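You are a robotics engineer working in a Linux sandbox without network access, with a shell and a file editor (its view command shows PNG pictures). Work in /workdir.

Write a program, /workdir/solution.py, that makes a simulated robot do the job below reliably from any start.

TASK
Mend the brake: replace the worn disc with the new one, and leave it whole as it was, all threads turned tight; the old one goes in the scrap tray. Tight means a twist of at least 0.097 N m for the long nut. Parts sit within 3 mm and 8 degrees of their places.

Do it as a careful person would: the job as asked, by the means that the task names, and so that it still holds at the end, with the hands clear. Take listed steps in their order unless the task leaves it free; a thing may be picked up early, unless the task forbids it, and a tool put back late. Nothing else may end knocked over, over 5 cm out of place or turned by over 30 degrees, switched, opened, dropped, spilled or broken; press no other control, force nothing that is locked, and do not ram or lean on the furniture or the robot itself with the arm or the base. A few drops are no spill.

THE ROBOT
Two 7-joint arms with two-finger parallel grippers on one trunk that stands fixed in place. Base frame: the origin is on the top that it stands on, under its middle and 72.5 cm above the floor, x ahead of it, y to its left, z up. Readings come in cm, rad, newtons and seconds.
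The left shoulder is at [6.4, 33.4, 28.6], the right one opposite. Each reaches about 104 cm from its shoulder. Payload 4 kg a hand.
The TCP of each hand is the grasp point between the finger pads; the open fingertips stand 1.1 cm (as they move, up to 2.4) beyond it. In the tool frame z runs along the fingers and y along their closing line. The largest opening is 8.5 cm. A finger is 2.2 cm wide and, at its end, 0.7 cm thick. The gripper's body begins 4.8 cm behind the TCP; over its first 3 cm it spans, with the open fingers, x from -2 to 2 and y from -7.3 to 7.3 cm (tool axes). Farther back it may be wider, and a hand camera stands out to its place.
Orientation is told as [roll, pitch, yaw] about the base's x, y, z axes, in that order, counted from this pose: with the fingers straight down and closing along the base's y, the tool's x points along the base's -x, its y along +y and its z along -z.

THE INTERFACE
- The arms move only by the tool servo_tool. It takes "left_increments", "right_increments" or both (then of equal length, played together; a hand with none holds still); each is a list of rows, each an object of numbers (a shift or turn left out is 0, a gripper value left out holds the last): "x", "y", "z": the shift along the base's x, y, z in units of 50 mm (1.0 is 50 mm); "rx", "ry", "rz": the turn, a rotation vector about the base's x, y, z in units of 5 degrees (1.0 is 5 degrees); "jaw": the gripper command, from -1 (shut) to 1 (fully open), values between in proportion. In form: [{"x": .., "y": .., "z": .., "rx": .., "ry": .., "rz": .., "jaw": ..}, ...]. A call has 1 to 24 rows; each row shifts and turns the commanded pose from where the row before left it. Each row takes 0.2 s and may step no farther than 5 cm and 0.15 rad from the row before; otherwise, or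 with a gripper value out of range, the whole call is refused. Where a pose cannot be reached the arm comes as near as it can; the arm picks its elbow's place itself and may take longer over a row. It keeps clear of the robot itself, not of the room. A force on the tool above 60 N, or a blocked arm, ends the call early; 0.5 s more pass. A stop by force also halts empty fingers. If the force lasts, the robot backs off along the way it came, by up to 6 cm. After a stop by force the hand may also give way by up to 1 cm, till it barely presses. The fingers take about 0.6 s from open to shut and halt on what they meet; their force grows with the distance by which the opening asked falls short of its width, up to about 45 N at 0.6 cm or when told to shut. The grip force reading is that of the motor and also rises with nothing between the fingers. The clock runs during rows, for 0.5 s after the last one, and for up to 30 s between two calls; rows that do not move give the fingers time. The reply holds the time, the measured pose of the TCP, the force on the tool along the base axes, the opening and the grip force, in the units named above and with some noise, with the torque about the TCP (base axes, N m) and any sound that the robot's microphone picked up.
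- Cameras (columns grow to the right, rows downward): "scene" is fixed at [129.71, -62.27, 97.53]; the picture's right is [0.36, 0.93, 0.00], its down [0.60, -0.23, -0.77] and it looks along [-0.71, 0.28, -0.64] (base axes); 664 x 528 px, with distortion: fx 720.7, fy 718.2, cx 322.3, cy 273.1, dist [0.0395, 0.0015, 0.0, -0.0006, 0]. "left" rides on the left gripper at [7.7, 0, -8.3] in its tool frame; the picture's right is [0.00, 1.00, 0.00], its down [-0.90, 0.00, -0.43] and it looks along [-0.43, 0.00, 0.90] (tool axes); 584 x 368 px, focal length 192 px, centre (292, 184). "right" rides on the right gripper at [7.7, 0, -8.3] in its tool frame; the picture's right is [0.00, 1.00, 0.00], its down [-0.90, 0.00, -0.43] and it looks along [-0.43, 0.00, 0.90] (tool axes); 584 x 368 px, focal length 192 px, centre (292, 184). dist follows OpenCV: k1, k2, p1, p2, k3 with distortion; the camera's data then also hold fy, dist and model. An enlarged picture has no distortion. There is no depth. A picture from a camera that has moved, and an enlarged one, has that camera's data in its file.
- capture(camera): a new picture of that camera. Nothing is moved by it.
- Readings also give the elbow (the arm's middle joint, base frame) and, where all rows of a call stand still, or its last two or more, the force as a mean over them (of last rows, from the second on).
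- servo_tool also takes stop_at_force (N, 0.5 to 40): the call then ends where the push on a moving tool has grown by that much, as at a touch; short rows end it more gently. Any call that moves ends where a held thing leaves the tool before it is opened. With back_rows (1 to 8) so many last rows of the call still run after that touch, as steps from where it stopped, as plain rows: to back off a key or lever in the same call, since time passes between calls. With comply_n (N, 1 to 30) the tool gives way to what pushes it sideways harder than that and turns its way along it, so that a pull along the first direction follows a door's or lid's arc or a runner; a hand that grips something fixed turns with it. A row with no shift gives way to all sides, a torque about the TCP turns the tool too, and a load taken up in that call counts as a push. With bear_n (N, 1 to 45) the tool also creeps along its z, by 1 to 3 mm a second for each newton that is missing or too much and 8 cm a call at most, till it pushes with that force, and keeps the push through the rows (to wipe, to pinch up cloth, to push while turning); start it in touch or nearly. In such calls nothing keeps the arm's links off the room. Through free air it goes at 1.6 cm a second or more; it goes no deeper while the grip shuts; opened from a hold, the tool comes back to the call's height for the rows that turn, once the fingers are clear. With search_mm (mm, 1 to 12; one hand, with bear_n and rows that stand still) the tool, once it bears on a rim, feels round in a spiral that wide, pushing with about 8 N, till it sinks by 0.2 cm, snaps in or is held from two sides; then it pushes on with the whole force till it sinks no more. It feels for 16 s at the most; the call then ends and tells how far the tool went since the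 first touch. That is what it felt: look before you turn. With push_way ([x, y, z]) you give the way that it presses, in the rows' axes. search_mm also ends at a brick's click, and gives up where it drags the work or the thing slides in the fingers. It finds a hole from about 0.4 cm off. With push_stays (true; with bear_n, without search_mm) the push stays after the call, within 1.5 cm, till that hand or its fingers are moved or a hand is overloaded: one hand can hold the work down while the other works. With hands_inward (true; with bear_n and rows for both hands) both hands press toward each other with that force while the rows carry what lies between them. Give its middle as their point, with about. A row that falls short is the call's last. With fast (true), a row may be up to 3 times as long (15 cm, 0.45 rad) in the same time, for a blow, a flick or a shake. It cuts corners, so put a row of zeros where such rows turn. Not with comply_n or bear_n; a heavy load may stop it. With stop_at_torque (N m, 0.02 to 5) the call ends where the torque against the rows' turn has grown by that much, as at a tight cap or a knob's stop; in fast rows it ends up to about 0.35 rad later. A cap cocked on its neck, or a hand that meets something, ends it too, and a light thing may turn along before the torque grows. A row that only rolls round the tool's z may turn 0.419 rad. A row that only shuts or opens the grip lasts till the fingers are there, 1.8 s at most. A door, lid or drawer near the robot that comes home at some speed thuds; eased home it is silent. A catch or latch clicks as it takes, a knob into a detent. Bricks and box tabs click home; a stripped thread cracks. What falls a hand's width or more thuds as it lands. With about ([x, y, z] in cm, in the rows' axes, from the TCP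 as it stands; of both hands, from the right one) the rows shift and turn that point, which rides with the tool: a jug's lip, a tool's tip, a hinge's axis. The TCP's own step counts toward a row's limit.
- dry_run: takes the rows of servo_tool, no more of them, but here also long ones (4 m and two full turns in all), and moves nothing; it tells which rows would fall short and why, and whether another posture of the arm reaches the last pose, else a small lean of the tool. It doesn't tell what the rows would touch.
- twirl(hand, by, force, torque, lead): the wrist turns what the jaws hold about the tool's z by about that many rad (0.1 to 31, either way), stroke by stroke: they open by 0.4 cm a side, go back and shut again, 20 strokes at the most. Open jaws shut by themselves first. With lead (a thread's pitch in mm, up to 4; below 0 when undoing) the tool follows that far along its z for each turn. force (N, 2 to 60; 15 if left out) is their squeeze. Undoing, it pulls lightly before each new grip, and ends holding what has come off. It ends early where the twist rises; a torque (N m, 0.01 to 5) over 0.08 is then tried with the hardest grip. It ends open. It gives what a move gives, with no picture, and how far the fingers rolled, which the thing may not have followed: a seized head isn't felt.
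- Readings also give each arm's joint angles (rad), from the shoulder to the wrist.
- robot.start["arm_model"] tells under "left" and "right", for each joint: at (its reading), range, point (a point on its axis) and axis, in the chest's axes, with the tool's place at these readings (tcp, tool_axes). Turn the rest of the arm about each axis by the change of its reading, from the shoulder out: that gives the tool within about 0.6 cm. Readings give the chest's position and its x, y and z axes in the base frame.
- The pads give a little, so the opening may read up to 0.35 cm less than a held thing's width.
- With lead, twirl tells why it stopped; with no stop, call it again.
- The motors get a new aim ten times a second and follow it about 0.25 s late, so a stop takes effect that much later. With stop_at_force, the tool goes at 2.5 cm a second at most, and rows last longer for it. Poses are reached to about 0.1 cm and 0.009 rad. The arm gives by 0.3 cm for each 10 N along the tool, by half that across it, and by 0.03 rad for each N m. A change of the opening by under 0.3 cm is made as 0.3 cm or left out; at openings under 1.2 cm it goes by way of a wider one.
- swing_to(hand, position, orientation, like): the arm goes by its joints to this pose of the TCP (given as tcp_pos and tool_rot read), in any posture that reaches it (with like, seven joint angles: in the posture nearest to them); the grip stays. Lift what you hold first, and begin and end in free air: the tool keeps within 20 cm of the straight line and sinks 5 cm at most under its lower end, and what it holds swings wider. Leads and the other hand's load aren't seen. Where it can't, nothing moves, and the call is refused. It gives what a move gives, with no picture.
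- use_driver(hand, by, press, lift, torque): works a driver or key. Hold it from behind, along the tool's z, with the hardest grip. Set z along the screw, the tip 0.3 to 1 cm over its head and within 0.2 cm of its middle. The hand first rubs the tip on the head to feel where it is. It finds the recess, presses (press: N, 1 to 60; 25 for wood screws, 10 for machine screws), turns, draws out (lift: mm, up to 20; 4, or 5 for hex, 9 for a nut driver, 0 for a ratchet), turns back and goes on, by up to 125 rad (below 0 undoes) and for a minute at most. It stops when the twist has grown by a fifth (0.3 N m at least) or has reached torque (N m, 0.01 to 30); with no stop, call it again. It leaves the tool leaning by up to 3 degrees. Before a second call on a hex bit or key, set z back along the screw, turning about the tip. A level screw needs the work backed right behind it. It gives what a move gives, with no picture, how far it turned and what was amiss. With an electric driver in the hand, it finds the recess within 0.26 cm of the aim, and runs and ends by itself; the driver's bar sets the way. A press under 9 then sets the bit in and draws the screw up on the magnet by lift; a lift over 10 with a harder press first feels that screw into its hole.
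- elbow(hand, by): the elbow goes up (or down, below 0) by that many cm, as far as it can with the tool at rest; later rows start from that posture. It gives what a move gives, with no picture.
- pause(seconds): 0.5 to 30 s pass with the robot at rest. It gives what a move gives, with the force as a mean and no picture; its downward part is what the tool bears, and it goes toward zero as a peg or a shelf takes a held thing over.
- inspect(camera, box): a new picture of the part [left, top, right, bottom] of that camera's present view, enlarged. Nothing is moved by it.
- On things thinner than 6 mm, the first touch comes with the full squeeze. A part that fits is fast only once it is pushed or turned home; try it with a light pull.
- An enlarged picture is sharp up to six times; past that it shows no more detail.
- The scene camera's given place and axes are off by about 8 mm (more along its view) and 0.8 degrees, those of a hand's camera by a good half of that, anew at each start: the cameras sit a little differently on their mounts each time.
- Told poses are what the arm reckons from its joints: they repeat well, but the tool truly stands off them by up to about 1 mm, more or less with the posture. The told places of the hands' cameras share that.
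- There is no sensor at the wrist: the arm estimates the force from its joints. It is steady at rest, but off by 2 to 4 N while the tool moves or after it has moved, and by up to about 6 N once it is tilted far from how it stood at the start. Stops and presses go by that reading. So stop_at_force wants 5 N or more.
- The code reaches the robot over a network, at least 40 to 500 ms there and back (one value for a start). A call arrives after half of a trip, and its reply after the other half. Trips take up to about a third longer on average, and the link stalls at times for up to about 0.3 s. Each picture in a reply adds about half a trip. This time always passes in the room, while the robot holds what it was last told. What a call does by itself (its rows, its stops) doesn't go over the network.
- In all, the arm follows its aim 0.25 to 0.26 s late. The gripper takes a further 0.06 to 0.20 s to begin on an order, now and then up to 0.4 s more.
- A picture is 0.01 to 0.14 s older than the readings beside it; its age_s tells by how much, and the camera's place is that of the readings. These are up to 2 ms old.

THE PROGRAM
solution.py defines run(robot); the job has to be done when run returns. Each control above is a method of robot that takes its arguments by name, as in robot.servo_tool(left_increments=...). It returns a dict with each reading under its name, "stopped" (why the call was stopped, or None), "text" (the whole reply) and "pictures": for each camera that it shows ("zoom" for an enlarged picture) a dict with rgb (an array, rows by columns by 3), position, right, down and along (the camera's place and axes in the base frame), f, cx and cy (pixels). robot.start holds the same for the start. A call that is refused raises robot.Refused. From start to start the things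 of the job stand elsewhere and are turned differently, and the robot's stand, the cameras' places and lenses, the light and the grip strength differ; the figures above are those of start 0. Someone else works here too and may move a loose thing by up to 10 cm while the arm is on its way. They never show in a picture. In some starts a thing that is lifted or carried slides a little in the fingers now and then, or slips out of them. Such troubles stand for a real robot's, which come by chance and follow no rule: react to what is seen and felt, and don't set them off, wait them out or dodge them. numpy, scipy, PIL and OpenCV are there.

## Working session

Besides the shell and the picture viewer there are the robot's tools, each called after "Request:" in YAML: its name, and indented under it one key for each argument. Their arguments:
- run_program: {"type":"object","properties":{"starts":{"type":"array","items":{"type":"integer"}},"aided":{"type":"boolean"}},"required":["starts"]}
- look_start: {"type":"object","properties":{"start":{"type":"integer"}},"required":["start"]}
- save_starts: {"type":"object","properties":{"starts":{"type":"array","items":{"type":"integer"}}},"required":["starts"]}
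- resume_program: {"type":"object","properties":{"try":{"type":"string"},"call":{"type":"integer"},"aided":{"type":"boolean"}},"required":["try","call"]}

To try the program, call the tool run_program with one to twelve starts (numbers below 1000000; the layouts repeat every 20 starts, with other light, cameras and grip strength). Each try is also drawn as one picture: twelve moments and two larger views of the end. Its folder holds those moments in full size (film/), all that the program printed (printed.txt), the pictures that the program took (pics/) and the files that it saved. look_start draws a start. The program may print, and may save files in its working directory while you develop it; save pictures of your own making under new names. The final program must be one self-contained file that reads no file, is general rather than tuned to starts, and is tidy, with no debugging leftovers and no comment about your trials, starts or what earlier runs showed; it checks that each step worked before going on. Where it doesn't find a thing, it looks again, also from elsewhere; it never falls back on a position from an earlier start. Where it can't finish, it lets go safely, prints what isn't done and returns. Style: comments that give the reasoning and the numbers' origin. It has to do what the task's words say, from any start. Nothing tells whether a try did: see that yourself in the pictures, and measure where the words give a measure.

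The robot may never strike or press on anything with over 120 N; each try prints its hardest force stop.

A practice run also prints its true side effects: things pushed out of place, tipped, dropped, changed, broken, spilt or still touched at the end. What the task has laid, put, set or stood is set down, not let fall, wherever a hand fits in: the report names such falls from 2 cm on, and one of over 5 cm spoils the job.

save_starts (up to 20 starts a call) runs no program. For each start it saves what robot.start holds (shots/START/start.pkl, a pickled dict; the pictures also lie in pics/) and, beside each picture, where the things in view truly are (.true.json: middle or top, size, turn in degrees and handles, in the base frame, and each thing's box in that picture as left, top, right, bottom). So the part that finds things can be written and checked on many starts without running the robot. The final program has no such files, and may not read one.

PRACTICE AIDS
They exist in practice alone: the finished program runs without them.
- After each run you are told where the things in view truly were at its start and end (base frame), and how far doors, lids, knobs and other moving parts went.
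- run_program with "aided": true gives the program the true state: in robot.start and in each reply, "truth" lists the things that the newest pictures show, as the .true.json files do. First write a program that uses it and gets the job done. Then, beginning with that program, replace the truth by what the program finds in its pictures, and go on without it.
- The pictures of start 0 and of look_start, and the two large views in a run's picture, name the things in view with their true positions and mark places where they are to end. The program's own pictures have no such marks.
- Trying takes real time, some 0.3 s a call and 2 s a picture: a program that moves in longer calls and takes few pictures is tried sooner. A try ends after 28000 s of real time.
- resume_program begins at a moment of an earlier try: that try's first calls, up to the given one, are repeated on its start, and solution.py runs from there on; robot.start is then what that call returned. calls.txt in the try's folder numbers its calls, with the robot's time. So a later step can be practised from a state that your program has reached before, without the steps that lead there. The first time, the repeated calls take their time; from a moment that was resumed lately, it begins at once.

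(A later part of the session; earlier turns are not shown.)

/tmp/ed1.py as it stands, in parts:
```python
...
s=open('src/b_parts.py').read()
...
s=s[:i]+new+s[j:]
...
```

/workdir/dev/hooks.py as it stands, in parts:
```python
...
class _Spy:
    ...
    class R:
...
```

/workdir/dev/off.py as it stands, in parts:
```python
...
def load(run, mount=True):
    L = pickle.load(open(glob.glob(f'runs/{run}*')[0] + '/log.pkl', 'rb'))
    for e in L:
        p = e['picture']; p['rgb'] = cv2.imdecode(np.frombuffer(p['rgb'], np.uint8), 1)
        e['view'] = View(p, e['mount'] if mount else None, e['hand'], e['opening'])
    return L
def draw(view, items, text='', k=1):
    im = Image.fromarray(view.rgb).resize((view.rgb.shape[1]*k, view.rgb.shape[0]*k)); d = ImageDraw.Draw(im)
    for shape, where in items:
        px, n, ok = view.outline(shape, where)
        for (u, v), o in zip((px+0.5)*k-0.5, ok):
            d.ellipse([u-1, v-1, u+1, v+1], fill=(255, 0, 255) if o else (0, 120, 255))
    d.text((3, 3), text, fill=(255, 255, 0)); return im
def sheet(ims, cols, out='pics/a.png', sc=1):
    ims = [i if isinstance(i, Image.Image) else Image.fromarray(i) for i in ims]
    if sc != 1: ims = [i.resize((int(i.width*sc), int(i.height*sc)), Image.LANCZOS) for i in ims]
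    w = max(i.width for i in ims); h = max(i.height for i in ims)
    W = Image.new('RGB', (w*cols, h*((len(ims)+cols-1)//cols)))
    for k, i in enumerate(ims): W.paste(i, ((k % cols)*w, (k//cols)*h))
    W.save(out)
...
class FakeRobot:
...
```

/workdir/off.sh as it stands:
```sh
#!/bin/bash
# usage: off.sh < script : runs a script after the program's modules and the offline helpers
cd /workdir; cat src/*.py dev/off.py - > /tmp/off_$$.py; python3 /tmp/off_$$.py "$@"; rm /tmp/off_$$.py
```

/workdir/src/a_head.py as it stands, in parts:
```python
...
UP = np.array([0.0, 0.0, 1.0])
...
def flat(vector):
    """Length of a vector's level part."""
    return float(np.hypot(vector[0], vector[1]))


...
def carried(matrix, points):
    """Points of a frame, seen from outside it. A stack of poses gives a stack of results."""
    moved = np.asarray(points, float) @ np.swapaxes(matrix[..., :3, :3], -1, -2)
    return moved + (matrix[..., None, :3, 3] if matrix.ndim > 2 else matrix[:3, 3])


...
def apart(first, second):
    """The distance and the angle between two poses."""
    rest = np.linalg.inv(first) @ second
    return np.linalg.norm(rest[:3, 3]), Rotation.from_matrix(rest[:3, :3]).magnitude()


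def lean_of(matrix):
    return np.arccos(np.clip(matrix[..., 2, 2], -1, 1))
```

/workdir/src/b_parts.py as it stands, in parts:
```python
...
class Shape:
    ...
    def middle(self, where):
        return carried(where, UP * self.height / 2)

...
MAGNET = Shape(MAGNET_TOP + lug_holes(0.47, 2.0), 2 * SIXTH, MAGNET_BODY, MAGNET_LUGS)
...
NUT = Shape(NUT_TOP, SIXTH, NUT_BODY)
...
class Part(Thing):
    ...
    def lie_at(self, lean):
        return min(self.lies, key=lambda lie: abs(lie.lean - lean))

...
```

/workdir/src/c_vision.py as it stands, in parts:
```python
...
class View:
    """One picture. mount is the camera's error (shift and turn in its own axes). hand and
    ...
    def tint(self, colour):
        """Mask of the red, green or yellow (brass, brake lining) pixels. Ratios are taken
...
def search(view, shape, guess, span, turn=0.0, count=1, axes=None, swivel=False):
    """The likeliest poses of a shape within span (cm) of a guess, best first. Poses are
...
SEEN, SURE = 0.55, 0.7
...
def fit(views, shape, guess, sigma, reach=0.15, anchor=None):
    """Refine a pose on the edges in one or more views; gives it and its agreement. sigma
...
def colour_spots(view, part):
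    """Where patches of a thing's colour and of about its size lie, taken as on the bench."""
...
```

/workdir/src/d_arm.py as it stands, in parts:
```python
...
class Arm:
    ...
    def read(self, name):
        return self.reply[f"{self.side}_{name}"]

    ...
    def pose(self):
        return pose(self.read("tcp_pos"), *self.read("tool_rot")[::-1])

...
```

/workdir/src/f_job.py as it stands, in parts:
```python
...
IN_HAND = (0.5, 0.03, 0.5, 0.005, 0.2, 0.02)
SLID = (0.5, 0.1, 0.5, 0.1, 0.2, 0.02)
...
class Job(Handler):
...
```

View /workdir/pics/a.png

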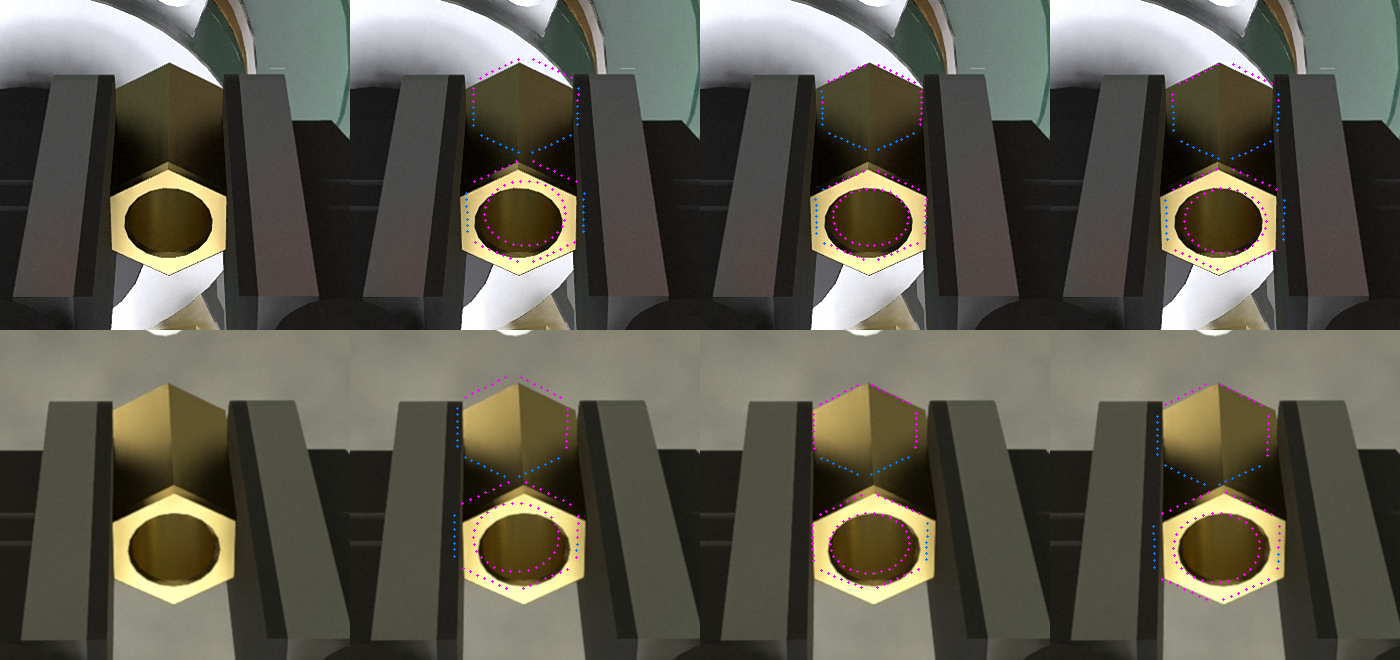

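```bash
cd /workdir && ls -la /tmp/R*.pkl; cat > dev/grasp_eval.py <<'E'
D=pickle.load(open('dev/grasp.pkl','rb'))
job=Job(FakeRobot(0)); named={p.name:p for p in job.parts}
exec(open('/tmp/held.py').read())
k=int(sys.argv[1]); R=[]
for i,e in enumerate(D):
    if i%2!=k: continue
    p=dict(e['picture']); p['rgb']=cv2.imdecode(np.frombuffer(p['rgb'],np.uint8),1)
    view=View(p,e['mount'],e['hand'],e['opening']); part=named[e['holding']]
    lean=lean_of(e['grasp'])
    lie=part.lies[1] if (part.shape is NUT and e['opening']>1.38) else part.lies[0] if lean<1.2 else part.lie_at(lean)
    expected=e['hand']@e['grasp']; pads=e['hand']@pose(UP*-1.7)
    t=time.process_time()
    R.append((i,expected,held(view,lie.shape,expected,pads),time.process_time()-t))
pickle.dump(R,open(f'/tmp/G{k}.pkl','wb'))
E
cat > /tmp/held.py <<'E'
def held(view, shape, expected, pads):
    start, = search(view, shape, expected, 1.2, axes=np.array([pads[:3, 1], UP]))
    sag = fit([view], shape, start, (0.02, 0.02, 0.5, 0.003, 0.003, 0.003), 0.08)
    free = fit([view], shape, sag[0], IN_HAND, 0.08, anchor=pads)
    results = []
    if sag[1] < 0.8:
        pitched = [pads @ pose((0, 0, 0), 0, pitch) @ np.linalg.inv(pads) @ expected
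                   for pitch in np.radians(np.arange(-60, 61, 6))]
        results = [fit([view], shape, start, SLID, min(0.3, 0.2 * shape.radius), anchor=pads)
                   for guess in pitched for start in search(view, shape, guess, 1.5, axes=pads[:3, [0, 2]].T)]
    return sag, free, results
E
sleep 120; ls -la /tmp/R*.pkl
```

```text
ls: cannot access '/tmp/R*.pkl': No such file or directory
ls: cannot access '/tmp/R*.pkl': No such file or directory
```

```bash
cd /workdir; ls -la /tmp/R*.pkl; ps aux | grep off_ | head -3; which py-spy
```

```text
agent     7140  0.0  0.0   4320  2676 ?        S    09:44   0:00 grep off_ls: cannot access '/tmp/R*.pkl': No such file or directory
which: no py-spy in (/usr/local/sbin:/usr/local/bin:/usr/sbin:/usr/bin:/sbin:/bin)
```

```bash
cd /workdir && kill -- -$(cat /tmp/bash_jobs.1000/d6a0d568177e/pid); sleep 1; pkill -f /tmp/off_; export OMP_NUM_THREADS=1 OPENBLAS_NUM_THREADS=1; (timeout 560 ./off.sh 0 < dev/grasp_eval.py & timeout 560 ./off.sh 1 < dev/grasp_eval.py; wait); ls -la /tmp/G*.pkl
```

```text
-rw-r--r-- 1 agent agent 453879 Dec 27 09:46 /tmp/G0.pkl
-rw-r--r-- 1 agent agent 468047 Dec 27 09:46 /tmp/G1.pkl
```

```bash
cd /workdir && cat > /tmp/v.py <<'E'
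D=pickle.load(open('dev/grasp.pkl','rb'))
job=Job(FakeRobot(0)); named={p.name:p for p in job.parts}
R=sorted(pickle.load(open('/tmp/G0.pkl','rb'))+pickle.load(open('/tmp/G1.pkl','rb')),key=lambda r:r[0])
def err(e,w):
    sh=named[e['holding']].shape; t=e['truth']
    # true centre is that of the box round the part in its own frame
    mid=sh.middle(w)
    d=np.array(t['centre'])-mid
    if sh is MAGNET: d=np.array([max(0,flat(d)-1.05),0,d[2]])
    tl=np.degrees(lean_of(w)); dt=min(abs(tl-t['tilt']),abs(tl-(180-t['tilt'])) if sh is NUT else 999)
    return np.linalg.norm(d), dt
import collections
S=collections.defaultdict(list)
for i,exp,(sag,free,res),t in R:
    e=D[i]
    best=max([(sag[0],sag[1]+0.12,'sag'),(*free,'free')]+[(*r,'any') for r in res],key=lambda r:r[1]-0.3*apart(exp,r[0])[1])
    w=best[0]
    if best[1]<SEEN+(0.12 if best[2]=='sag' else 0): w=exp; kind='none'
    elif best[2]=='sag' and abs((w-exp)[2,3])<0.2: w=exp; kind='still'
    else: kind=best[2]
    E0,E1=err(e,exp),err(e,w)
    S[e['holding'][:6]].append((kind,sag[1]))
    if kind!='still' or E1[0]>0.3 or E1[1]>3.5:
        print(i,e['run'],e['look'],e['holding'],kind,f"sag {sag[1]:.2f} dz {(sag[0]-exp)[2,3]:.2f} free {free[1]:.2f} best {best[1]:.2f} | before {E0[0]:.2f} {E0[1]:.0f} after {E1[0]:.2f} {E1[1]:.0f}", '<<<<' if E1[0]>0.3 or E1[1]>3.5 else '')
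for k,v in S.items(): print(k,collections.Counter(x[0] for x in v),np.percentile([x[1] for x in v],[1,5,25,50]))
E
./off.sh < /tmp/v.py | cut -c1-150
```

```text
1 016_start1 8 hood any sag 0.29 dz -0.82 free 0.39 best 0.95 | before 1.08 18 after 0.13 0 
2 016_start1 12 long nut 1 sag sag 0.90 dz -0.21 free 0.84 best 1.02 | before 0.17 1 after 0.06 0 
7 016_start1 21 long nut 3 sag sag 0.88 dz -0.26 free 0.86 best 1.00 | before 0.23 1 after 0.09 2 
8 016_start1 22 long nut 3 sag sag 0.81 dz -0.25 free 0.78 best 0.93 | before 0.29 1 after 0.09 1 
11 016_start10 8 hood any sag 0.33 dz 0.87 free 0.33 best 0.83 | before 0.76 16 after 0.19 0 
12 016_start10 12 long nut 1 sag sag 0.81 dz -0.25 free 0.79 best 0.93 | before 0.25 0 after 0.08 0 
13 016_start10 13 long nut 1 sag sag 0.84 dz -0.32 free 0.83 best 0.96 | before 0.24 0 after 0.09 0 
35 016_start11 8 hood any sag 0.55 dz 0.06 free 0.69 best 0.95 | before 0.23 2 after 0.15 0 
36 016_start11 12 long nut 1 sag sag 0.82 dz -0.23 free 0.84 best 0.94 | before 0.14 0 after 0.14 1 
39 016_start11 17 long nut 2 sag sag 0.78 dz -0.24 free 0.80 best 0.90 | before 0.44 1 after 0.22 1 
48 016_start12 17 long nut 2 any sag 0.77 dz -0.13 free 0.76 best 0.92 | before 0.16 1 after 0.25 2 
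61 016_start15 8 hood any sag 0.27 dz -0.09 free 0.30 best 0.74 | before 0.57 9 after 0.08 0 
64 016_start15 16 long nut 2 sag sag 0.80 dz -0.25 free 0.82 best 0.92 | before 0.20 1 after 0.06 1 
109 016_start4 12 long nut 1 sag sag 0.91 dz -0.24 free 0.79 best 1.03 | before 0.22 1 after 0.07 0 
142 016_start7 12 long nut 1 sag sag 0.82 dz -0.25 free 0.81 best 0.94 | before 0.33 0 after 0.11 0 
146 016_start7 20 long nut 3 sag sag 0.81 dz -0.31 free 0.81 best 0.93 | before 0.33 0 after 0.16 0 
147 016_start7 21 long nut 3 sag sag 0.83 dz -0.40 free 0.87 best 0.95 | before 0.32 1 after 0.13 1 
153 016_start7 35 new disc any sag 0.76 dz -0.48 free 0.92 best 0.94 | before 0.52 1 after 0.04 1 
157 016_start7 43 magnet any sag 0.56 dz -0.07 free 0.70 best 0.71 | before 0.04 0 after 0.08 1 
161 016_start7 51 long nut 2 sag sag 0.96 dz 0.38 free 0.90 best 1.08 | before 0.35 0 after 0.14 0 
177 020_start20 8 hood still sag 0.94 dz -0.13 free 0.94 best 1.06 | before 0.31 0 after 0.31 0 <<<<
178 020_start20 12 long nut 1 sag sag 0.83 dz -0.33 free 0.85 best 0.95 | before 0.47 1 after 0.16 1 
180 020_start20 16 long nut 2 sag sag 0.90 dz -0.52 free 0.85 best 1.02 | before 0.55 0 after 0.12 0 
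182 020_start20 20 long nut 3 sag sag 0.87 dz -0.26 free 0.89 best 0.99 | before 0.33 0 after 0.14 0 
192 020_start20 40 magnet any sag 0.56 dz -0.09 free 0.69 best 0.91 | before 0.02 1 after 0.07 0 
232 020_start26 18 long nut 2 any sag 0.65 dz -0.01 free 0.69 best 0.91 | before 0.99 5 after 0.04 1 
241 020_start26 37 new disc free sag 0.85 dz -0.05 free 0.98 best 0.98 | before 0.06 0 after 0.15 1 
245 020_start26 45 long nut 1 any sag 0.73 dz 0.02 free 0.77 best 0.89 | before 0.04 1 after 0.24 1 
253 020_start27 8 hood any sag 0.16 dz 1.25 free 0.17 best 0.93 | before 2.61 46 after 0.13 0 
254 020_start27 9 hood any sag 0.16 dz 1.23 free 0.17 best 0.94 | before 2.33 42 after 0.16 0 
255 020_start27 10 hood any sag 0.12 dz 1.10 free 0.17 best 0.94 | before 2.47 44 after 0.18 0 
256 020_start27 11 hood any sag 0.15 dz -0.90 free 0.15 best 0.95 | before 2.36 42 after 0.10 1 
257 020_start27 12 hood any sag 0.14 dz -0.69 free 0.15 best 0.93 | before 2.45 44 after 0.15 0 
258 020_start27 13 hood any sag 0.12 dz -0.19 free 0.12 best 0.94 | before 2.49 43 after 0.10 1 
259 020_start27 14 hood any sag 0.17 dz 1.06 free 0.17 best 0.94 | before 2.55 45 after 0.17 0 
260 020_start27 15 hood any sag 0.13 dz 1.09 free 0.16 best 0.91 | before 2.50 45 after 0.13 0 
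261 020_start27 16 hood any sag 0.12 dz -1.04 free 0.16 best 0.92 | before 2.57 47 after 0.11 0 
278 020_start28 41 magnet any sag 0.60 dz -0.10 free 0.95 best 0.95 | before 0.00 0 after 0.12 0 
282 020_start28 49 long nut 2 sag sag 0.97 dz 0.22 free 0.91 best 1.09 | before 0.26 0 after 0.15 0 
290 020_start29 13 long nut 1 sag sag 0.85 dz 0.26 free 0.85 best 0.97 | before 0.28 1 after 0.12 1 
313 020_start31 8 hood any sag 0.49 dz 0.13 free 0.59 best 0.89 | before 0.21 3 after 0.09 0 
317 020_start31 17 long nut 2 any sag 0.73 dz 0.04 free 0.76 best 0.88 | before 0.07 1 after 0.19 2 
329 020_start31 43 long nut 1 any sag 0.79 dz 0.02 free 0.81 best 0.92 | before 0.06 0 after 0.13 2 
330 020_start31 44 long nut 1 any sag 0.73 dz -0.09 free 0.89 best 0.96 | before 0.07 0 after 0.36 3 <<<<
331 020_start31 47 long nut 2 free sag 0.80 dz 0.01 free 0.94 best 0.94 | before 0.04 0 after 0.18 2 
342 020_start33 17 long nut 2 sag sag 0.89 dz 0.24 free 0.95 best 1.01 | before 0.18 0 after 0.11 0 
347 020_start33 26 magnet any sag 0.57 dz -0.54 free 0.68 best 0.88 | before 0.52 0 after 0.10 1 
364 020_start35 8 hood any sag 0.40 dz 0.58 free 0.48 best 0.86 | before 0.60 10 after 0.08 1 
366 020_start35 13 long nut 1 free sag 0.72 dz -0.17 free 0.94 best 0.94 | before 0.18 1 after 0.17 1 
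368 020_start35 17 long nut 2 sag sag 0.92 dz 0.21 free 0.94 best 1.04 | before 0.12 1 after 0.14 1 
385 020_start35 52 long nut 3 free sag 0.80 dz 0.06 free 0.98 best 0.98 | before 0.09 1 after 0.39 1 <<<<
389 020_start37 8 hood any sag 0.41 dz -0.31 free 0.46 best 0.93 | before 0.38 5 after 0.05 0 
390 020_start37 12 long nut 1 any sag 0.78 dz 0.04 free 0.84 best 0.95 | before 0.10 0 after 0.18 2 
412 020_start37 60 hood sag sag 0.85 dz -0.66 free 0.87 best 0.97 | before 0.64 0 after 0.08 0 
414 020_start38 8 hood any sag 0.24 dz 0.05 free 0.31 best 0.90 | before 0.68 14 after 0.09 0 
415 020_start38 12 long nut 1 sag sag 0.78 dz -0.45 free 0.81 best 0.90 | before 0.41 0 after 0.05 0 
417 020_start38 16 long nut 2 sag sag 0.78 dz -0.45 free 0.78 best 0.90 | before 0.51 1 after 0.14 1 
419 020_start38 20 long nut 3 sag sag 0.82 dz -0.45 free 0.90 best 0.94 | before 0.39 0 after 0.10 0 
439 020_start39 8 hood any sag 0.23 dz -1.11 free 0.21 best 0.92 | before 0.86 14 after 0.10 0 
469 021_start40 33 long nut 3 still sag 0.57 dz -0.07 free 0.58 best 0.69 | before 1.28 82 after 1.28 82 <<<<
511 021_start43 68 long nut 3 any sag 0.71 dz 0.04 free 0.85 best 0.87 | before 0.17 1 after 0.06 1 
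512 021_start43 69 long nut 3 any sag 0.68 dz 0.06 free 0.82 best 0.83 | before 0.15 0 after 0.11 2 
522 021_start44 33 long nut 1 sag sag 0.99 dz 0.27 free 0.92 best 1.11 | before 0.19 0 after 0.11 0 
534 021_start44 74 magnet none sag 0.22 dz -0.52 free 0.25 best 0.53 | before 1.39 1 after 1.39 1 <<<<
546 021_start47 43 hood sag sag 0.93 dz -0.27 free 0.93 best 1.05 | before 0.21 0 after 0.19 0 
549 021_start47 51 long nut 2 sag sag 0.80 dz -0.22 free 0.85 best 0.92 | before 0.08 0 after 0.21 1 
551 021_start47 53 long nut 2 still sag 0.91 dz -0.03 free 0.88 best 1.03 | before 1.21 44 after 1.21 44 <<<<
556 021_start47 63 magnet sag sag 0.86 dz 0.34 free 0.93 best 0.98 | before 0.39 0 after 0.16 0 
587 021_start50 46 magnet any sag 0.65 dz 0.06 free 0.81 best 0.83 | before 0.21 0 after 0.05 1 
603 021_start52 40 new disc still sag 0.86 dz -0.10 free 0.95 best 0.98 | before 0.32 1 after 0.32 1 <<<<
607 021_start52 62 new disc any sag 0.62 dz -0.12 free 0.95 best 0.97 | before 0.30 1 after 0.27 0 
610 021_start52 69 magnet any sag 0.78 dz -0.01 free 0.93 best 0.93 | before 0.05 0 after 0.20 1 
626 021_start54 14 long nut 1 sag sag 0.95 dz -0.37 free 0.88 best 1.07 | before 0.47 1 after 0.23 1 
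628 021_start54 18 long nut 2 sag sag 0.88 dz -0.30 free 0.88 best 1.00 | before 0.39 0 after 0.20 0 
630 021_start54 22 long nut 3 sag sag 0.88 dz -0.33 free 0.78 best 1.00 | before 0.33 0 after 0.10 0 
631 021_start54 23 long nut 3 any sag 0.76 dz 0.15 free 0.85 best 0.90 | before 0.12 1 after 0.13 1 
639 021_start54 53 new disc any sag 0.67 dz 0.15 free 0.63 best 0.88 | before 0.19 0 after 1.88 2 <<<<
640 021_start54 54 new disc any sag 0.47 dz 0.50 free 0.49 best 0.84 | before 1.39 4 after 0.26 0 
641 021_start54 55 new disc any sag 0.49 dz 0.53 free 0.52 best 0.78 | before 1.38 4 after 0.28 0 
642 021_start54 56 new disc any sag 0.49 dz 0.48 free 0.47 best 0.84 | before 1.38 4 after 0.24 0 
643 021_start54 57 new disc any sag 0.44 dz -0.27 free 0.43 best 0.82 | before 1.36 3 after 0.12 0 
645 021_start54 61 new disc sag sag 0.68 dz -0.34 free 0.76 best 0.80 | before 0.10 0 after 0.48 0 <<<<
646 021_start54 67 new disc still sag 0.96 dz 0.15 free 0.97 best 1.08 | before 0.42 0 after 0.42 0 <<<<
676 021_start57 53 long nut 1 sag sag 0.86 dz 0.22 free 0.86 best 0.98 | before 0.24 1 after 0.11 0 
704 024_start80 180 long nut 1 any sag 0.64 dz 0.05 free 0.67 best 0.82 | before 0.02 0 after 0.69 4 <<<<
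705 024_start80 181 long nut 1 any sag 0.65 dz -0.07 free 0.80 best 0.89 | before 0.05 0 after 0.33 2 <<<<
713 024_start81 50 long nut 3 sag sag 0.95 dz -0.31 free 0.84 best 1.07 | before 0.50 0 after 0.19 0 
757 024_start82 93 long nut 3 sag sag 0.84 dz 0.20 free 0.87 best 0.96 | before 0.25 1 after 0.11 1 
758 024_start82 94 long nut 3 still sag 0.77 dz 0.01 free 0.81 best 0.89 | before 1.00 2 after 1.00 2 <<<<
759 024_start82 95 long nut 3 still sag 0.75 dz 0.04 free 0.75 best 0.87 | before 0.98 4 after 0.98 4 <<<<
760 024_start82 96 long nut 3 still sag 0.80 dz -0.02 free 0.83 best 0.92 | before 0.95 4 after 0.95 4 <<<<
761 024_start82 97 long nut 3 still sag 0.74 dz -0.13 free 0.72 best 0.86 | before 0.90 4 after 0.90 4 <<<<
769 024_start83 13 long nut 1 sag sag 0.91 dz -0.23 free 0.86 best 1.03 | before 0.22 0 after 0.04 0 
772 024_start83 56 long nut 3 free sag 0.82 dz -0.06 free 0.98 best 0.98 | before 0.12 2 after 0.41 3 <<<<
782 024_start83 76 magnet any sag 0.42 dz -0.07 free 0.67 best 0.93 | before 0.15 0 after 0.09 1 
786 024_start83 84 long nut 2 still sag 0.80 dz 0.18 free 0.82 best 0.92 | before 0.29 4 after 0.29 4 <<<<
790 024_start83 96 long nut 2 any sag 0.75 dz 0.09 free 0.83 best 0.89 | before 0.09 1 after 0.10 0 
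796 024_start83 108 long nut 3 sag sag 0.72 dz 0.62 free 0.73 best 0.84 | before 0.35 0 after 0.36 0 <<<<
819 024_start85 56 long nut 1 any sag 0.69 dz -0.07 free 0.70 best 0.89 | before 0.50 7 after 0.05 0 
820 024_start85 59 long nut 1 any sag 0.65 dz -0.02 free 0.71 best 0.80 | before 0.05 0 after 0.18 2 
821 024_start85 60 long nut 1 any sag 0.60 dz -0.02 free 0.64 best 0.81 | before 0.06 0 after 0.21 2 
832 024_start87 12 long nut 1 any sag 0.77 dz -0.22 free 0.83 best 0.93 | before 0.08 1 after 0.24 2 
833 024_start87 13 long nut 1 sag sag 0.86 dz -0.20 free 0.86 best 0.98 | before 0.12 1 after 0.14 1 
862 024_start89 75 long nut 3 still sag 0.78 dz -0.10 free 0.76 best 0.90 | before 0.46 3 after 0.46 3 <<<<
863 024_start89 76 long nut 3 sag sag 0.61 dz 0.42 free 0.67 best 0.73 | before 0.88 1 after 0.48 1 <<<<
864 024_start89 77 long nut 3 still sag 0.73 dz -0.07 free 0.76 best 0.85 | before 0.66 4 after 0.66 4 <<<<
865 024_start89 78 long nut 3 still sag 0.67 dz -0.06 free 0.65 best 0.79 | before 0.65 6 after 0.65 6 <<<<
867 024_start89 93 long nut 3 sag sag 0.91 dz -0.37 free 0.93 best 1.03 | before 0.35 0 after 0.12 0 
876 024_start91 16 long nut 2 any sag 0.78 dz 0.04 free 0.78 best 0.94 | before 0.13 1 after 0.20 2 
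892 024_start92 12 long nut 1 sag sag 0.86 dz -0.22 free 0.83 best 0.98 | before 0.22 0 after 0.04 0 
893 024_start92 19 long nut 1 any sag 0.75 dz -0.02 free 0.89 best 0.93 | before 0.39 0 after 0.18 0 
894 024_start92 20 long nut 1 free sag 0.75 dz 0.23 free 0.91 best 0.91 | before 0.32 1 after 0.12 0 
895 024_start92 23 long nut 2 sag sag 0.79 dz -0.23 free 0.83 best 0.91 | before 0.28 0 after 0.10 0 
897 024_start92 27 long nut 3 sag sag 0.88 dz -0.28 free 0.89 best 1.00 | before 0.37 0 after 0.12 0 
908 024_start92 64 long nut 1 sag sag 0.88 dz -0.27 free 0.83 best 1.00 | before 0.35 0 after 0.11 0 
912 024_start92 72 long nut 2 any sag 0.77 dz 0.01 free 0.87 best 0.93 | before 0.11 0 after 0.15 3 
914 024_start92 74 long nut 2 any sag 0.72 dz -0.05 free 0.74 best 0.90 | before 0.92 4 after 0.09 1 
929 024_start94 56 new disc any sag 0.75 dz -0.22 free 0.90 best 0.94 | before 0.27 1 after 0.14 1 
943 024_start95 21 long nut 3 still sag 0.59 dz 0.10 free 0.63 best 0.71 | before 1.20 3 after 1.20 3 <<<<
944 024_start95 22 long nut 3 sag sag 0.56 dz -0.45 free 0.52 best 0.68 | before 0.99 3 after 1.34 3 <<<<
945 024_start95 23 long nut 3 any sag 0.59 dz -0.10 free 0.58 best 0.89 | before 1.21 3 after 0.29 2 
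952 024_start95 38 new disc any sag 0.79 dz 0.01 free 0.95 best 0.96 | before 0.06 1 after 0.13 0 
953 024_start95 41 magnet any sag 0.73 dz -0.02 free 0.88 best 0.88 | before 0.08 0 after 0.08 1 
954 024_start95 42 magnet any sag 0.49 dz 0.11 free 0.87 best 0.89 | before 0.01 0 after 0.09 1 
963 024_start97 8 hood sag sag 0.88 dz -0.28 free 0.85 best 1.00 | before 0.20 1 after 0.10 1 
986 024_start97 80 long nut 3 still sag 0.81 dz 0.04 free 0.87 best 0.93 | before 0.48 2 after 0.48 2 <<<<
990 024_start97 88 long nut 3 sag sag 0.91 dz 0.29 free 0.94 best 1.03 | before 0.25 1 after 0.09 1 
hood Counter({'still': 131, 'any': 18, 'sag': 3}) [0.123 0.162 0.869 0.901]
long n Counter({'still': 428, 'sag': 42, 'any': 22, 'free': 5}) [0.613 0.746 0.835 0.884]
magnet Counter({'still': 137, 'any': 9, 'none': 1, 'sag': 1}) [0.453 0.68  0.849 0.886]
worn d Counter({'still': 100}) [0.817 0.848 0.906 0.948]
new di Counter({'still': 87, 'any': 9, 'free': 1, 'sag': 1}) [0.465 0.66  0.922 0.969]
```

```bash
cd /workdir && cat > /tmp/v.py <<'E'
D=pickle.load(open('dev/grasp.pkl','rb'))
job=Job(FakeRobot(0)); named={p.name:p for p in job.parts}
R=sorted(pickle.load(open('/tmp/G0.pkl','rb'))+pickle.load(open('/tmp/G1.pkl','rb')),key=lambda r:r[0])
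def err(e,w):
    sh=named[e['holding']].shape; t=e['truth']
    d=np.array(t['centre'])-sh.middle(w)
    if sh is MAGNET: d=np.array([max(0,flat(d)-1.05),0,d[2]])
    tl=np.degrees(lean_of(w)); dt=min(abs(tl-t['tilt']),abs(tl-(180-t['tilt'])) if sh is NUT else 999)
    return np.linalg.norm(d), dt
for i,exp,(sag,free,res),t in R:
    e=D[i]; pad=carried(e['hand'],UP*-1.7)
    def slide(w): return carried(w@np.linalg.inv(exp),pad)-pad
    best=max([(*sag,'sag'),(*free,'free')]+[(*r,'any') for r in res],key=lambda r:r[1]-0.3*apart(exp,r[0])[1]-0.5*max(0,flat(slide(r[0]))-0.1)+0.1*(r[2]=='sag'))
    w=best[0]; s=slide(w); ang=apart(exp,w)[1]
    if best[1]<SEEN: w=exp; kind='none'
    elif np.linalg.norm(s)<0.22 and ang<(0.09 if 'nut' in e['holding'] else 0.035): w=exp; kind='still'
    else: kind=best[2]
    E0,E1=err(e,exp),err(e,w)
    bad=E1[0]>0.3 or E1[1]>3.5
    if kind not in ('still','sag') and not 253<i<262 or bad:
        print(i,e['run'],e['look'],e['holding'],kind,f"sag {sag[1]:.2f} best {best[1]:.2f} slide {flat(s):.2f} {s[2]:.2f} {np.degrees(ang):.0f} | before {E0[0]:.2f} {E0[1]:.0f} after {E1[0]:.2f} {E1[1]:.0f}", '<<<<' if bad else '')
E
./off.sh < /tmp/v.py | cut -c1-150
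```

```text
1 016_start1 8 hood any sag 0.29 best 0.95 slide 0.10 0.00 18 | before 1.08 18 after 0.13 0 
11 016_start10 8 hood any sag 0.33 best 0.83 slide 0.11 -0.05 16 | before 0.76 16 after 0.19 0 
35 016_start11 8 hood any sag 0.55 best 0.95 slide 0.06 0.10 2 | before 0.23 2 after 0.15 0 
61 016_start15 8 hood any sag 0.27 best 0.74 slide 0.05 0.07 9 | before 0.57 9 after 0.08 0 
110 016_start4 13 long nut 1 any sag 0.77 best 0.91 slide 0.05 -0.23 3 | before 0.20 1 after 0.03 2 
153 016_start7 35 new disc any sag 0.76 best 0.94 slide 0.10 -0.54 3 | before 0.52 1 after 0.04 1 
177 020_start20 8 hood still sag 0.94 best 0.94 slide 0.07 -0.13 0 | before 0.31 0 after 0.31 0 <<<<
192 020_start20 40 magnet any sag 0.56 best 0.91 slide 0.03 -0.09 3 | before 0.02 1 after 0.07 0 
232 020_start26 18 long nut 2 still sag 0.65 best 0.65 slide 0.01 -0.01 0 | before 0.99 5 after 0.99 5 <<<<
245 020_start26 45 long nut 1 any sag 0.73 best 0.89 slide 0.18 0.22 3 | before 0.04 1 after 0.24 1 
253 020_start27 8 hood any sag 0.16 best 0.93 slide 0.10 -0.40 47 | before 2.61 46 after 0.13 0 
278 020_start28 41 magnet any sag 0.60 best 0.95 slide 0.01 -0.12 3 | before 0.00 0 after 0.12 0 
313 020_start31 8 hood any sag 0.49 best 0.89 slide 0.09 0.13 3 | before 0.21 3 after 0.09 0 
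317 020_start31 17 long nut 2 any sag 0.73 best 0.88 slide 0.17 0.16 3 | before 0.07 1 after 0.19 2 
347 020_start33 26 magnet any sag 0.57 best 0.88 slide 0.08 -0.59 3 | before 0.52 0 after 0.10 1 
364 020_start35 8 hood any sag 0.40 best 0.86 slide 0.11 0.09 9 | before 0.60 10 after 0.08 1 
366 020_start35 13 long nut 1 free sag 0.72 best 0.94 slide 0.27 0.09 2 | before 0.18 1 after 0.17 1 
385 020_start35 52 long nut 3 free sag 0.80 best 0.98 slide 0.22 0.29 2 | before 0.09 1 after 0.39 1 <<<<
389 020_start37 8 hood any sag 0.41 best 0.93 slide 0.06 0.13 5 | before 0.38 5 after 0.05 0 
390 020_start37 12 long nut 1 any sag 0.78 best 0.95 slide 0.20 0.21 2 | before 0.10 0 after 0.18 2 
414 020_start38 8 hood any sag 0.24 best 0.90 slide 0.13 -0.03 14 | before 0.68 14 after 0.09 0 
439 020_start39 8 hood any sag 0.23 best 0.92 slide 0.05 -0.02 14 | before 0.86 14 after 0.10 0 
469 021_start40 33 long nut 3 still sag 0.57 best 0.57 slide 0.00 -0.07 0 | before 1.28 82 after 1.28 82 <<<<
534 021_start44 74 magnet none sag 0.22 best 0.53 slide 0.30 -1.47 1 | before 1.39 1 after 1.39 1 <<<<
551 021_start47 53 long nut 2 still sag 0.91 best 0.91 slide 0.05 -0.02 0 | before 1.21 44 after 1.21 44 <<<<
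603 021_start52 40 new disc still sag 0.86 best 0.86 slide 0.14 -0.10 0 | before 0.32 1 after 0.32 1 <<<<
607 021_start52 62 new disc any sag 0.62 best 0.97 slide 0.26 -0.04 2 | before 0.30 1 after 0.27 0 
631 021_start54 23 long nut 3 any sag 0.76 best 0.90 slide 0.07 0.22 2 | before 0.12 1 after 0.13 1 
640 021_start54 54 new disc any sag 0.47 best 0.84 slide 0.40 1.24 3 | before 1.39 4 after 0.26 0 
641 021_start54 55 new disc any sag 0.49 best 0.78 slide 0.37 1.21 3 | before 1.38 4 after 0.28 0 
642 021_start54 56 new disc any sag 0.49 best 0.84 slide 0.42 1.25 3 | before 1.38 4 after 0.24 0 
643 021_start54 57 new disc none sag 0.44 best 0.44 slide 0.12 -0.27 0 | before 1.36 3 after 1.36 3 <<<<
646 021_start54 67 new disc still sag 0.96 best 0.96 slide 0.07 0.15 0 | before 0.42 0 after 0.42 0 <<<<
672 021_start57 45 new disc any sag 0.78 best 0.90 slide 0.13 -0.14 2 | before 0.14 0 after 0.16 1 
705 024_start80 181 long nut 1 any sag 0.65 best 0.89 slide 0.22 -0.27 2 | before 0.05 0 after 0.33 2 <<<<
758 024_start82 94 long nut 3 still sag 0.77 best 0.77 slide 0.02 0.01 0 | before 1.00 2 after 1.00 2 <<<<
759 024_start82 95 long nut 3 still sag 0.75 best 0.75 slide 0.02 0.04 0 | before 0.98 4 after 0.98 4 <<<<
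760 024_start82 96 long nut 3 still sag 0.80 best 0.80 slide 0.02 -0.02 0 | before 0.95 4 after 0.95 4 <<<<
761 024_start82 97 long nut 3 still sag 0.74 best 0.74 slide 0.04 -0.13 0 | before 0.90 4 after 0.90 4 <<<<
782 024_start83 76 magnet any sag 0.42 best 0.93 slide 0.18 -0.23 4 | before 0.15 0 after 0.09 1 
786 024_start83 84 long nut 2 still sag 0.80 best 0.80 slide 0.09 0.18 0 | before 0.29 4 after 0.29 4 <<<<
796 024_start83 108 long nut 3 sag sag 0.72 best 0.72 slide 0.06 0.62 0 | before 0.35 0 after 0.36 0 <<<<
819 024_start85 56 long nut 1 still sag 0.69 best 0.69 slide 0.03 -0.07 0 | before 0.50 7 after 0.50 7 <<<<
820 024_start85 59 long nut 1 any sag 0.65 best 0.80 slide 0.14 0.18 2 | before 0.05 0 after 0.18 2 
862 024_start89 75 long nut 3 still sag 0.78 best 0.78 slide 0.07 -0.09 0 | before 0.46 3 after 0.46 3 <<<<
863 024_start89 76 long nut 3 sag sag 0.61 best 0.61 slide 0.12 0.42 0 | before 0.88 1 after 0.48 1 <<<<
864 024_start89 77 long nut 3 still sag 0.73 best 0.73 slide 0.05 -0.07 0 | before 0.66 4 after 0.66 4 <<<<
865 024_start89 78 long nut 3 still sag 0.67 best 0.67 slide 0.00 -0.06 0 | before 0.65 6 after 0.65 6 <<<<
893 024_start92 19 long nut 1 still sag 0.75 best 0.93 slide 0.14 -0.16 2 | before 0.39 0 after 0.39 0 <<<<
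894 024_start92 20 long nut 1 sag sag 0.75 best 0.75 slide 0.05 0.23 0 | before 0.32 1 after 0.35 1 <<<<
914 024_start92 74 long nut 2 still sag 0.72 best 0.72 slide 0.00 -0.05 0 | before 0.92 4 after 0.92 4 <<<<
929 024_start94 56 new disc any sag 0.75 best 0.94 slide 0.22 -0.32 3 | before 0.27 1 after 0.14 1 
943 024_start95 21 long nut 3 any sag 0.59 best 0.61 slide 0.09 0.28 3 | before 1.20 3 after 0.91 0 <<<<
944 024_start95 22 long nut 3 sag sag 0.56 best 0.56 slide 0.19 -0.45 0 | before 0.99 3 after 1.34 3 <<<<
945 024_start95 23 long nut 3 still sag 0.59 best 0.59 slide 0.13 -0.09 0 | before 1.21 3 after 1.21 3 <<<<
986 024_start97 80 long nut 3 still sag 0.81 best 0.81 slide 0.11 0.04 0 | before 0.48 2 after 0.48 2 <<<<
```

```bash
cd /workdir && f(){ n=$(grep -n "$2" runs/024_start$1/log.txt | head -1 | cut -d: -f1); sed -n $((n-$3)),$((n+$4))p runs/024_start$1/log.txt | grep -v "locate_" | sed 's/ q\[[^]]*\]//; s/(right hand): the force on the tool changed by as much.*//; s/_chaos_travel<//' | cut -c1-240; echo; }; f 95 "look 21 " 14 22; f 89 "look 75 " 9 14
```

```text
  #65 521s go<pick<take_off n1  p[20.57,-19.34,19.49] r[0.005,-0.003,1.571] F[-2.3,0.3,2.2] o2.44  
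  #66 522s go<pick<take_off n1  p[20.67,-19.27,19.59] r[-0.002,0.003,1.56] F[-1.4,-0.3,3.2] o2.44  
  #67 524s lower<pick<take_off n8 {'stop_at_force': 6.0} p[20.67,-19.37,16.65] r[-0.002,0.003,1.56] F[-0.8,0.8,2.7] o2.44  
  #68 525s jaw<pick<take_off n1  p[20.51,-19.34,16.62] r[0.0,0.002,1.559] F[-2.2,0.3,3.1] o1.32  
 pick(long nut 3) -> True 
  #69 599s twirl<unscrew<take_off n0 {'by': -31,'lead': -1.25} p[20.5,-19.35,17.01] r[-0.002,-0.007,-1.236] F[-0.2,-0.4,2.4] o2.12  ['fingers rolled: -16.057', 'strokes: 6']
  #70 666s twirl<unscrew<take_off n0 {'by': -31,'lead': -1.25} p[20.5,-19.33,17.23] r[0.004,-0.005,-1.234] F[-0.7,-1.1,-0.3] o2.12  ['fingers rolled: -12.566', 'strokes: 5']
  #71 716s twirl<unscrew<take_off n0 {'by': -31,'lead': -1.25} p[20.48,-19.43,17.92] r[0.009,0.004,-1.232] F[-0.4,-0.4,0.7] o1.32 it has come off its thread and is still held ['fingers rolled: -9.425', 'strokes: 4']
  #72 717s rise<lift<take_off n5  p[20.47,-19.46,19.39] r[0.009,0.004,-1.232] F[0.3,0.6,-1.5] o1.32  
   look 20 check_grasp [('nut', (20.5, -19.4, 17.1), 110.0, 0)]
 check_grasp long nut 3 0.55/0.77 fit [2.43,0.13,-4.43]@[-114.7,21.7,33.3] was [0.0,-0.0,-3.27]@[-119.7,0.1,0.1] CHANGED [0.6,0.01,-4.31]@[-119.6,-2.9,-1.1]
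 best_goal() -> [29.24,-28.85,0.0]@[0.4,0.0,0.0] 
  #74 724s travel<bring n24  p[28.24,-29.02,9.97] r[0.03,-0.037,2.379] F[-2.6,-0.4,1.9] o1.32  
  #75 726s travel<bring n4  p[29.78,-29.44,8.51] r[0.032,-0.044,2.096] F[-1.4,-0.7,2.9] o1.32  
   look 21 check_grasp [('nut', (29.7, -29.4, 6.2), -59.0, 3)]
 check_grasp long nut 3 0.54/0.67 fit [3.11,-0.16,-5.15]@[-112.8,13.5,38.2] was [0.6,0.01,-4.31]@[-119.6,-2.9,-1.1] CHANGED [0.61,0.02,-4.02]@[-119.6,-2.9,-1.1]
  #77 728s go<set_down<park n1  p[29.81,-29.43,7.9] r[0.032,-0.044,2.096] F[0.7,0.9,3.0] o1.32  
  #78 731s lower<set_down<park n15 {'stop_at_force': 6.0} p[29.84,-29.48,3.34] r[0.031,-0.04,2.098] F[-0.5,-0.4,8.2] o1.32  
  #79 733s rise<set_down<park n7  p[29.78,-29.44,7.91] r[0.033,-0.044,2.096] F[-0.8,-0.1,-0.2] o1.32  
 set_down() -> False 
 best_goal() -> [31.24,-14.85,0.0]@[30.4,0.0,0.0] 
  #80 736s travel<bring n11  p[32.01,-15.12,8.21] r[0.035,-0.042,2.614] F[-1.9,-0.8,0.5] o1.32  
   look 22 check_grasp [('nut', (31.9, -15.2, 5.9), -30.0, 3)]
 check_grasp long nut 3 0.45/0.68 fit [2.4,-0.08,-4.66]@[-117.8,16.6,33.4] was [0.61,0.02,-4.02]@[-119.6,-2.9,-1.1] CHANGED [0.6,0.01,-4.34]@[-119.6,-2.9,-1.1]
  #82 739s go<set_down<park n1  p[31.99,-15.12,7.59] r[0.035,-0.042,2.613] F[0.4,-0.6,2.3] o1.32  
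  #83 742s lower<set_down<park n13 {'stop_at_force': 6.0} p[31.97,-15.14,3.36] r[0.035,-0.042,2.613] F[-0.3,1.8,3.0] o1.32  
  #84 744s rise<set_down<park n7  p[31.98,-15.13,7.71] r[0.035,-0.042,2.613] F[-0.6,0.3,-0.9] o1.32  
 set_down() -> False 
 best_goal() -> [31.24,-11.85,0.0]@[30.4,0.0,0.0] 
  #85 746s travel<bring n3  p[31.99,-12.07,8.54] r[0.035,-0.044,2.623] F[-0.4,-1.4,0.5] o1.32  
   look 23 check_grasp [('nut', (31.9, -12.1, 6.2), -29.0, 3)]
 check_grasp long nut 3 0.84/0.84 fit [-0.16,-0.02,-3.29]@[-120.2,-1.7,0.8] was [0.6,0.01,-4.34]@[-119.6,-2.9,-1.1] CHANGED [-0.16,-0.02,-3.29]@[-120.2,-1.7,0.8]
  #87 746s go<set_down<park n1  p[31.15,-11.64,7.91] r[0.031,-0.005,2.632] F[-0.3,-0.1,3.8] o1.32  
  #88 750s lower<set_down<park n17 {'stop_at_force': 6.0} p[31.1,-11.68,3.33] r[0.031,-0.005,2.632] F[-0.2,0.9,2.4] o1.32 stopped in row 16 (left hand): the force on the tool changed by as much as was asked; the commanded pose now lies on t
  #89 752s lower<set_down<park n5 {'stop_at_force': 6.0} p[31.11,-11.7,3.32] r[0.031,-0.005,2.632] F[-0.8,0.6,2.1] o1.32 stopped in row 4 (left hand): the force on the tool changed by as much as was asked; the commanded pose now lies on the
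  #90 753s jaw<let_go<set_down n1  p[31.11,-11.7,3.32] r[0.031,-0.005,2.632] F[-0.7,0.5,1.7] o2.44  
  #91 754s go<let_go<set_down n6  p[31.24,-11.51,8.38] r[0.031,-0.005,2.632] F[-1.5,0.1,-0.3] o2.44  

  #255 1381s lower<pick<<genexpr> n9 {'stop_at_force': 6.0} p[68.89,-21.35,2.54] r[-0.002,-0.085,3.086] F[1.1,0.1,0.5] o2.44  
  #256 1382s jaw<pick<<genexpr> n1  p[68.88,-21.36,2.52] r[-0.002,-0.085,3.086] F[1.1,-0.1,0.8] o1.48  
 pick(long nut 3) -> True 
  #257 1384s rise<lift<shift n5  p[68.84,-21.4,4.03] r[-0.002,-0.085,3.086] F[0.0,0.8,0.1] o1.48  
   look 74 check_grasp [('nut', (68.2, -21.3, 2.1), -93.0, 90)]
 check_grasp long nut 3 0.81/0.81 fit [1.72,0.01,-2.32]@[-89.9,0.0,88.6] was [1.39,0.0,-2.02]@[-90.2,0.1,85.1] CHANGED [1.72,0.01,-2.32]@[-89.9,0.0,88.6]
 best_goal() -> None 
 best_goal() -> [69.17,-26.34,0.63]@[0.0,0.0,90.0] 
  #259 1388s travel<bring n17  p[69.2,-28.16,7.28] r[0.002,-0.026,1.575] F[1.1,0.7,-0.1] o1.48  
   look 75 check_grasp [('nut', (69.2, -27.6, 5.4), -180.0, 87)]
 check_grasp long nut 3 0.79/0.79 fit [1.69,-0.06,-2.39]@[-90.0,-0.1,88.2] was [1.72,0.01,-2.32]@[-89.9,0.0,88.6] 
  #261 1390s go<set_down<park n1  p[69.21,-28.16,6.75] r[0.002,-0.026,1.575] F[1.5,1.7,1.7] o1.48  
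  #262 1393s lower<set_down<park n14 {'stop_at_force': 6.0} p[69.25,-28.18,2.49] r[0.0,-0.025,1.575] F[-0.2,0.4,6.5] o1.32  
  #263 1395s rise<set_down<park n7  p[69.18,-28.18,6.81] r[0.002,-0.026,1.575] F[0.4,-0.6,1.3] o1.32  
 set_down() -> False 
 best_goal() -> None 
 best_goal() -> [72.17,-27.34,0.63]@[0.0,0.0,90.0] 
  #264 1397s travel<bring n3  p[72.17,-29.2,7.22] r[0.003,-0.028,1.575] F[0.7,1.4,1.2] o1.32  
   look 76 check_grasp [('nut', (72.2, -28.6, 5.8), -180.0, 89)]
 check_grasp long nut 3 0.40/0.69 fit [1.12,0.0,-0.91]@[-89.4,-14.6,93.8] was [1.72,0.01,-2.32]@[-89.9,0.0,88.6] CHANGED [1.12,0.0,-0.91]@[-89.4,-14.6,93.8]
  #266 1401s go<set_down<park n5  p[72.2,-28.55,6.77] r[0.213,0.056,1.566] F[0.4,1.1,-0.3] o1.32  
  #267 1402s go<set_down<park n1  p[72.15,-28.55,6.76] r[0.215,0.055,1.564] F[0.4,0.6,0.7] o1.27  
  #268 1403s go<set_down<park n1  p[72.08,-28.51,6.77] r[0.216,0.055,1.564] F[1.0,1.1,0.1] o1.27  ['right hand out of reach, approached as far as the arm can: row 1 (row 1: joint 4 at its end (1 is at the shoulder); short by 0.3 cm and 0.03
 TROUBLE in set_down the right hand stopped 0.3 cm short: out of reach
```

```bash
cd /workdir && cat > /tmp/t.py <<'E'
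D=pickle.load(open('dev/ident.pkl','rb'))
job=Job(FakeRobot(0)); nut=job.nuts[0]
offs=[]; none=0; ims=[]; empty=[0,0]
for i,o in enumerate(D):
    if 'nut' not in o['name']: continue
    e=o['e']; p=dict(e['picture']); p['rgb']=cv2.imdecode(np.frombuffer(p['rgb'],np.uint8),1)
    view=View(p,e['mount'],e['hand'],e['opening'])
    def off(a,b):
        ray=(a-view.eye)/np.linalg.norm(a-view.eye); return np.linalg.norm(np.cross(b-view.eye,ray))
    T=[np.array(t['centre']) for t in e['truth'] if t['name']=='long nut' and 'centre' in t]
    T=[t for t in T if off(e['point'],t)<1.3 and 0<t[2]<12]
    spots=colour_spots(view,nut)
    if T:
        d=min([off(s,T[0]) for s in spots]+[9]); offs.append(d)
        if d>0.55 and len(ims)<12:
            m=view.tint('yellow'); im=view.rgb.copy(); im[m^ndimage.binary_erosion(m)]=(255,0,255); ims.append(draw(View(dict(p,rgb=im)),[],f"{o['run']} {o['look']} {d:.2f} {T[0]}"))
    else: empty[any(off(s,e['point'])<1.8 for s in spots)]+=1
print(len(offs),np.percentile(offs,[50,75,90,95,99]),empty)
sheet(ims,4,sc=0.6)
E
./off.sh < /tmp/t.py
```

```text
194 [0.177 0.23  0.305 0.342 0.749] [79, 167]
```

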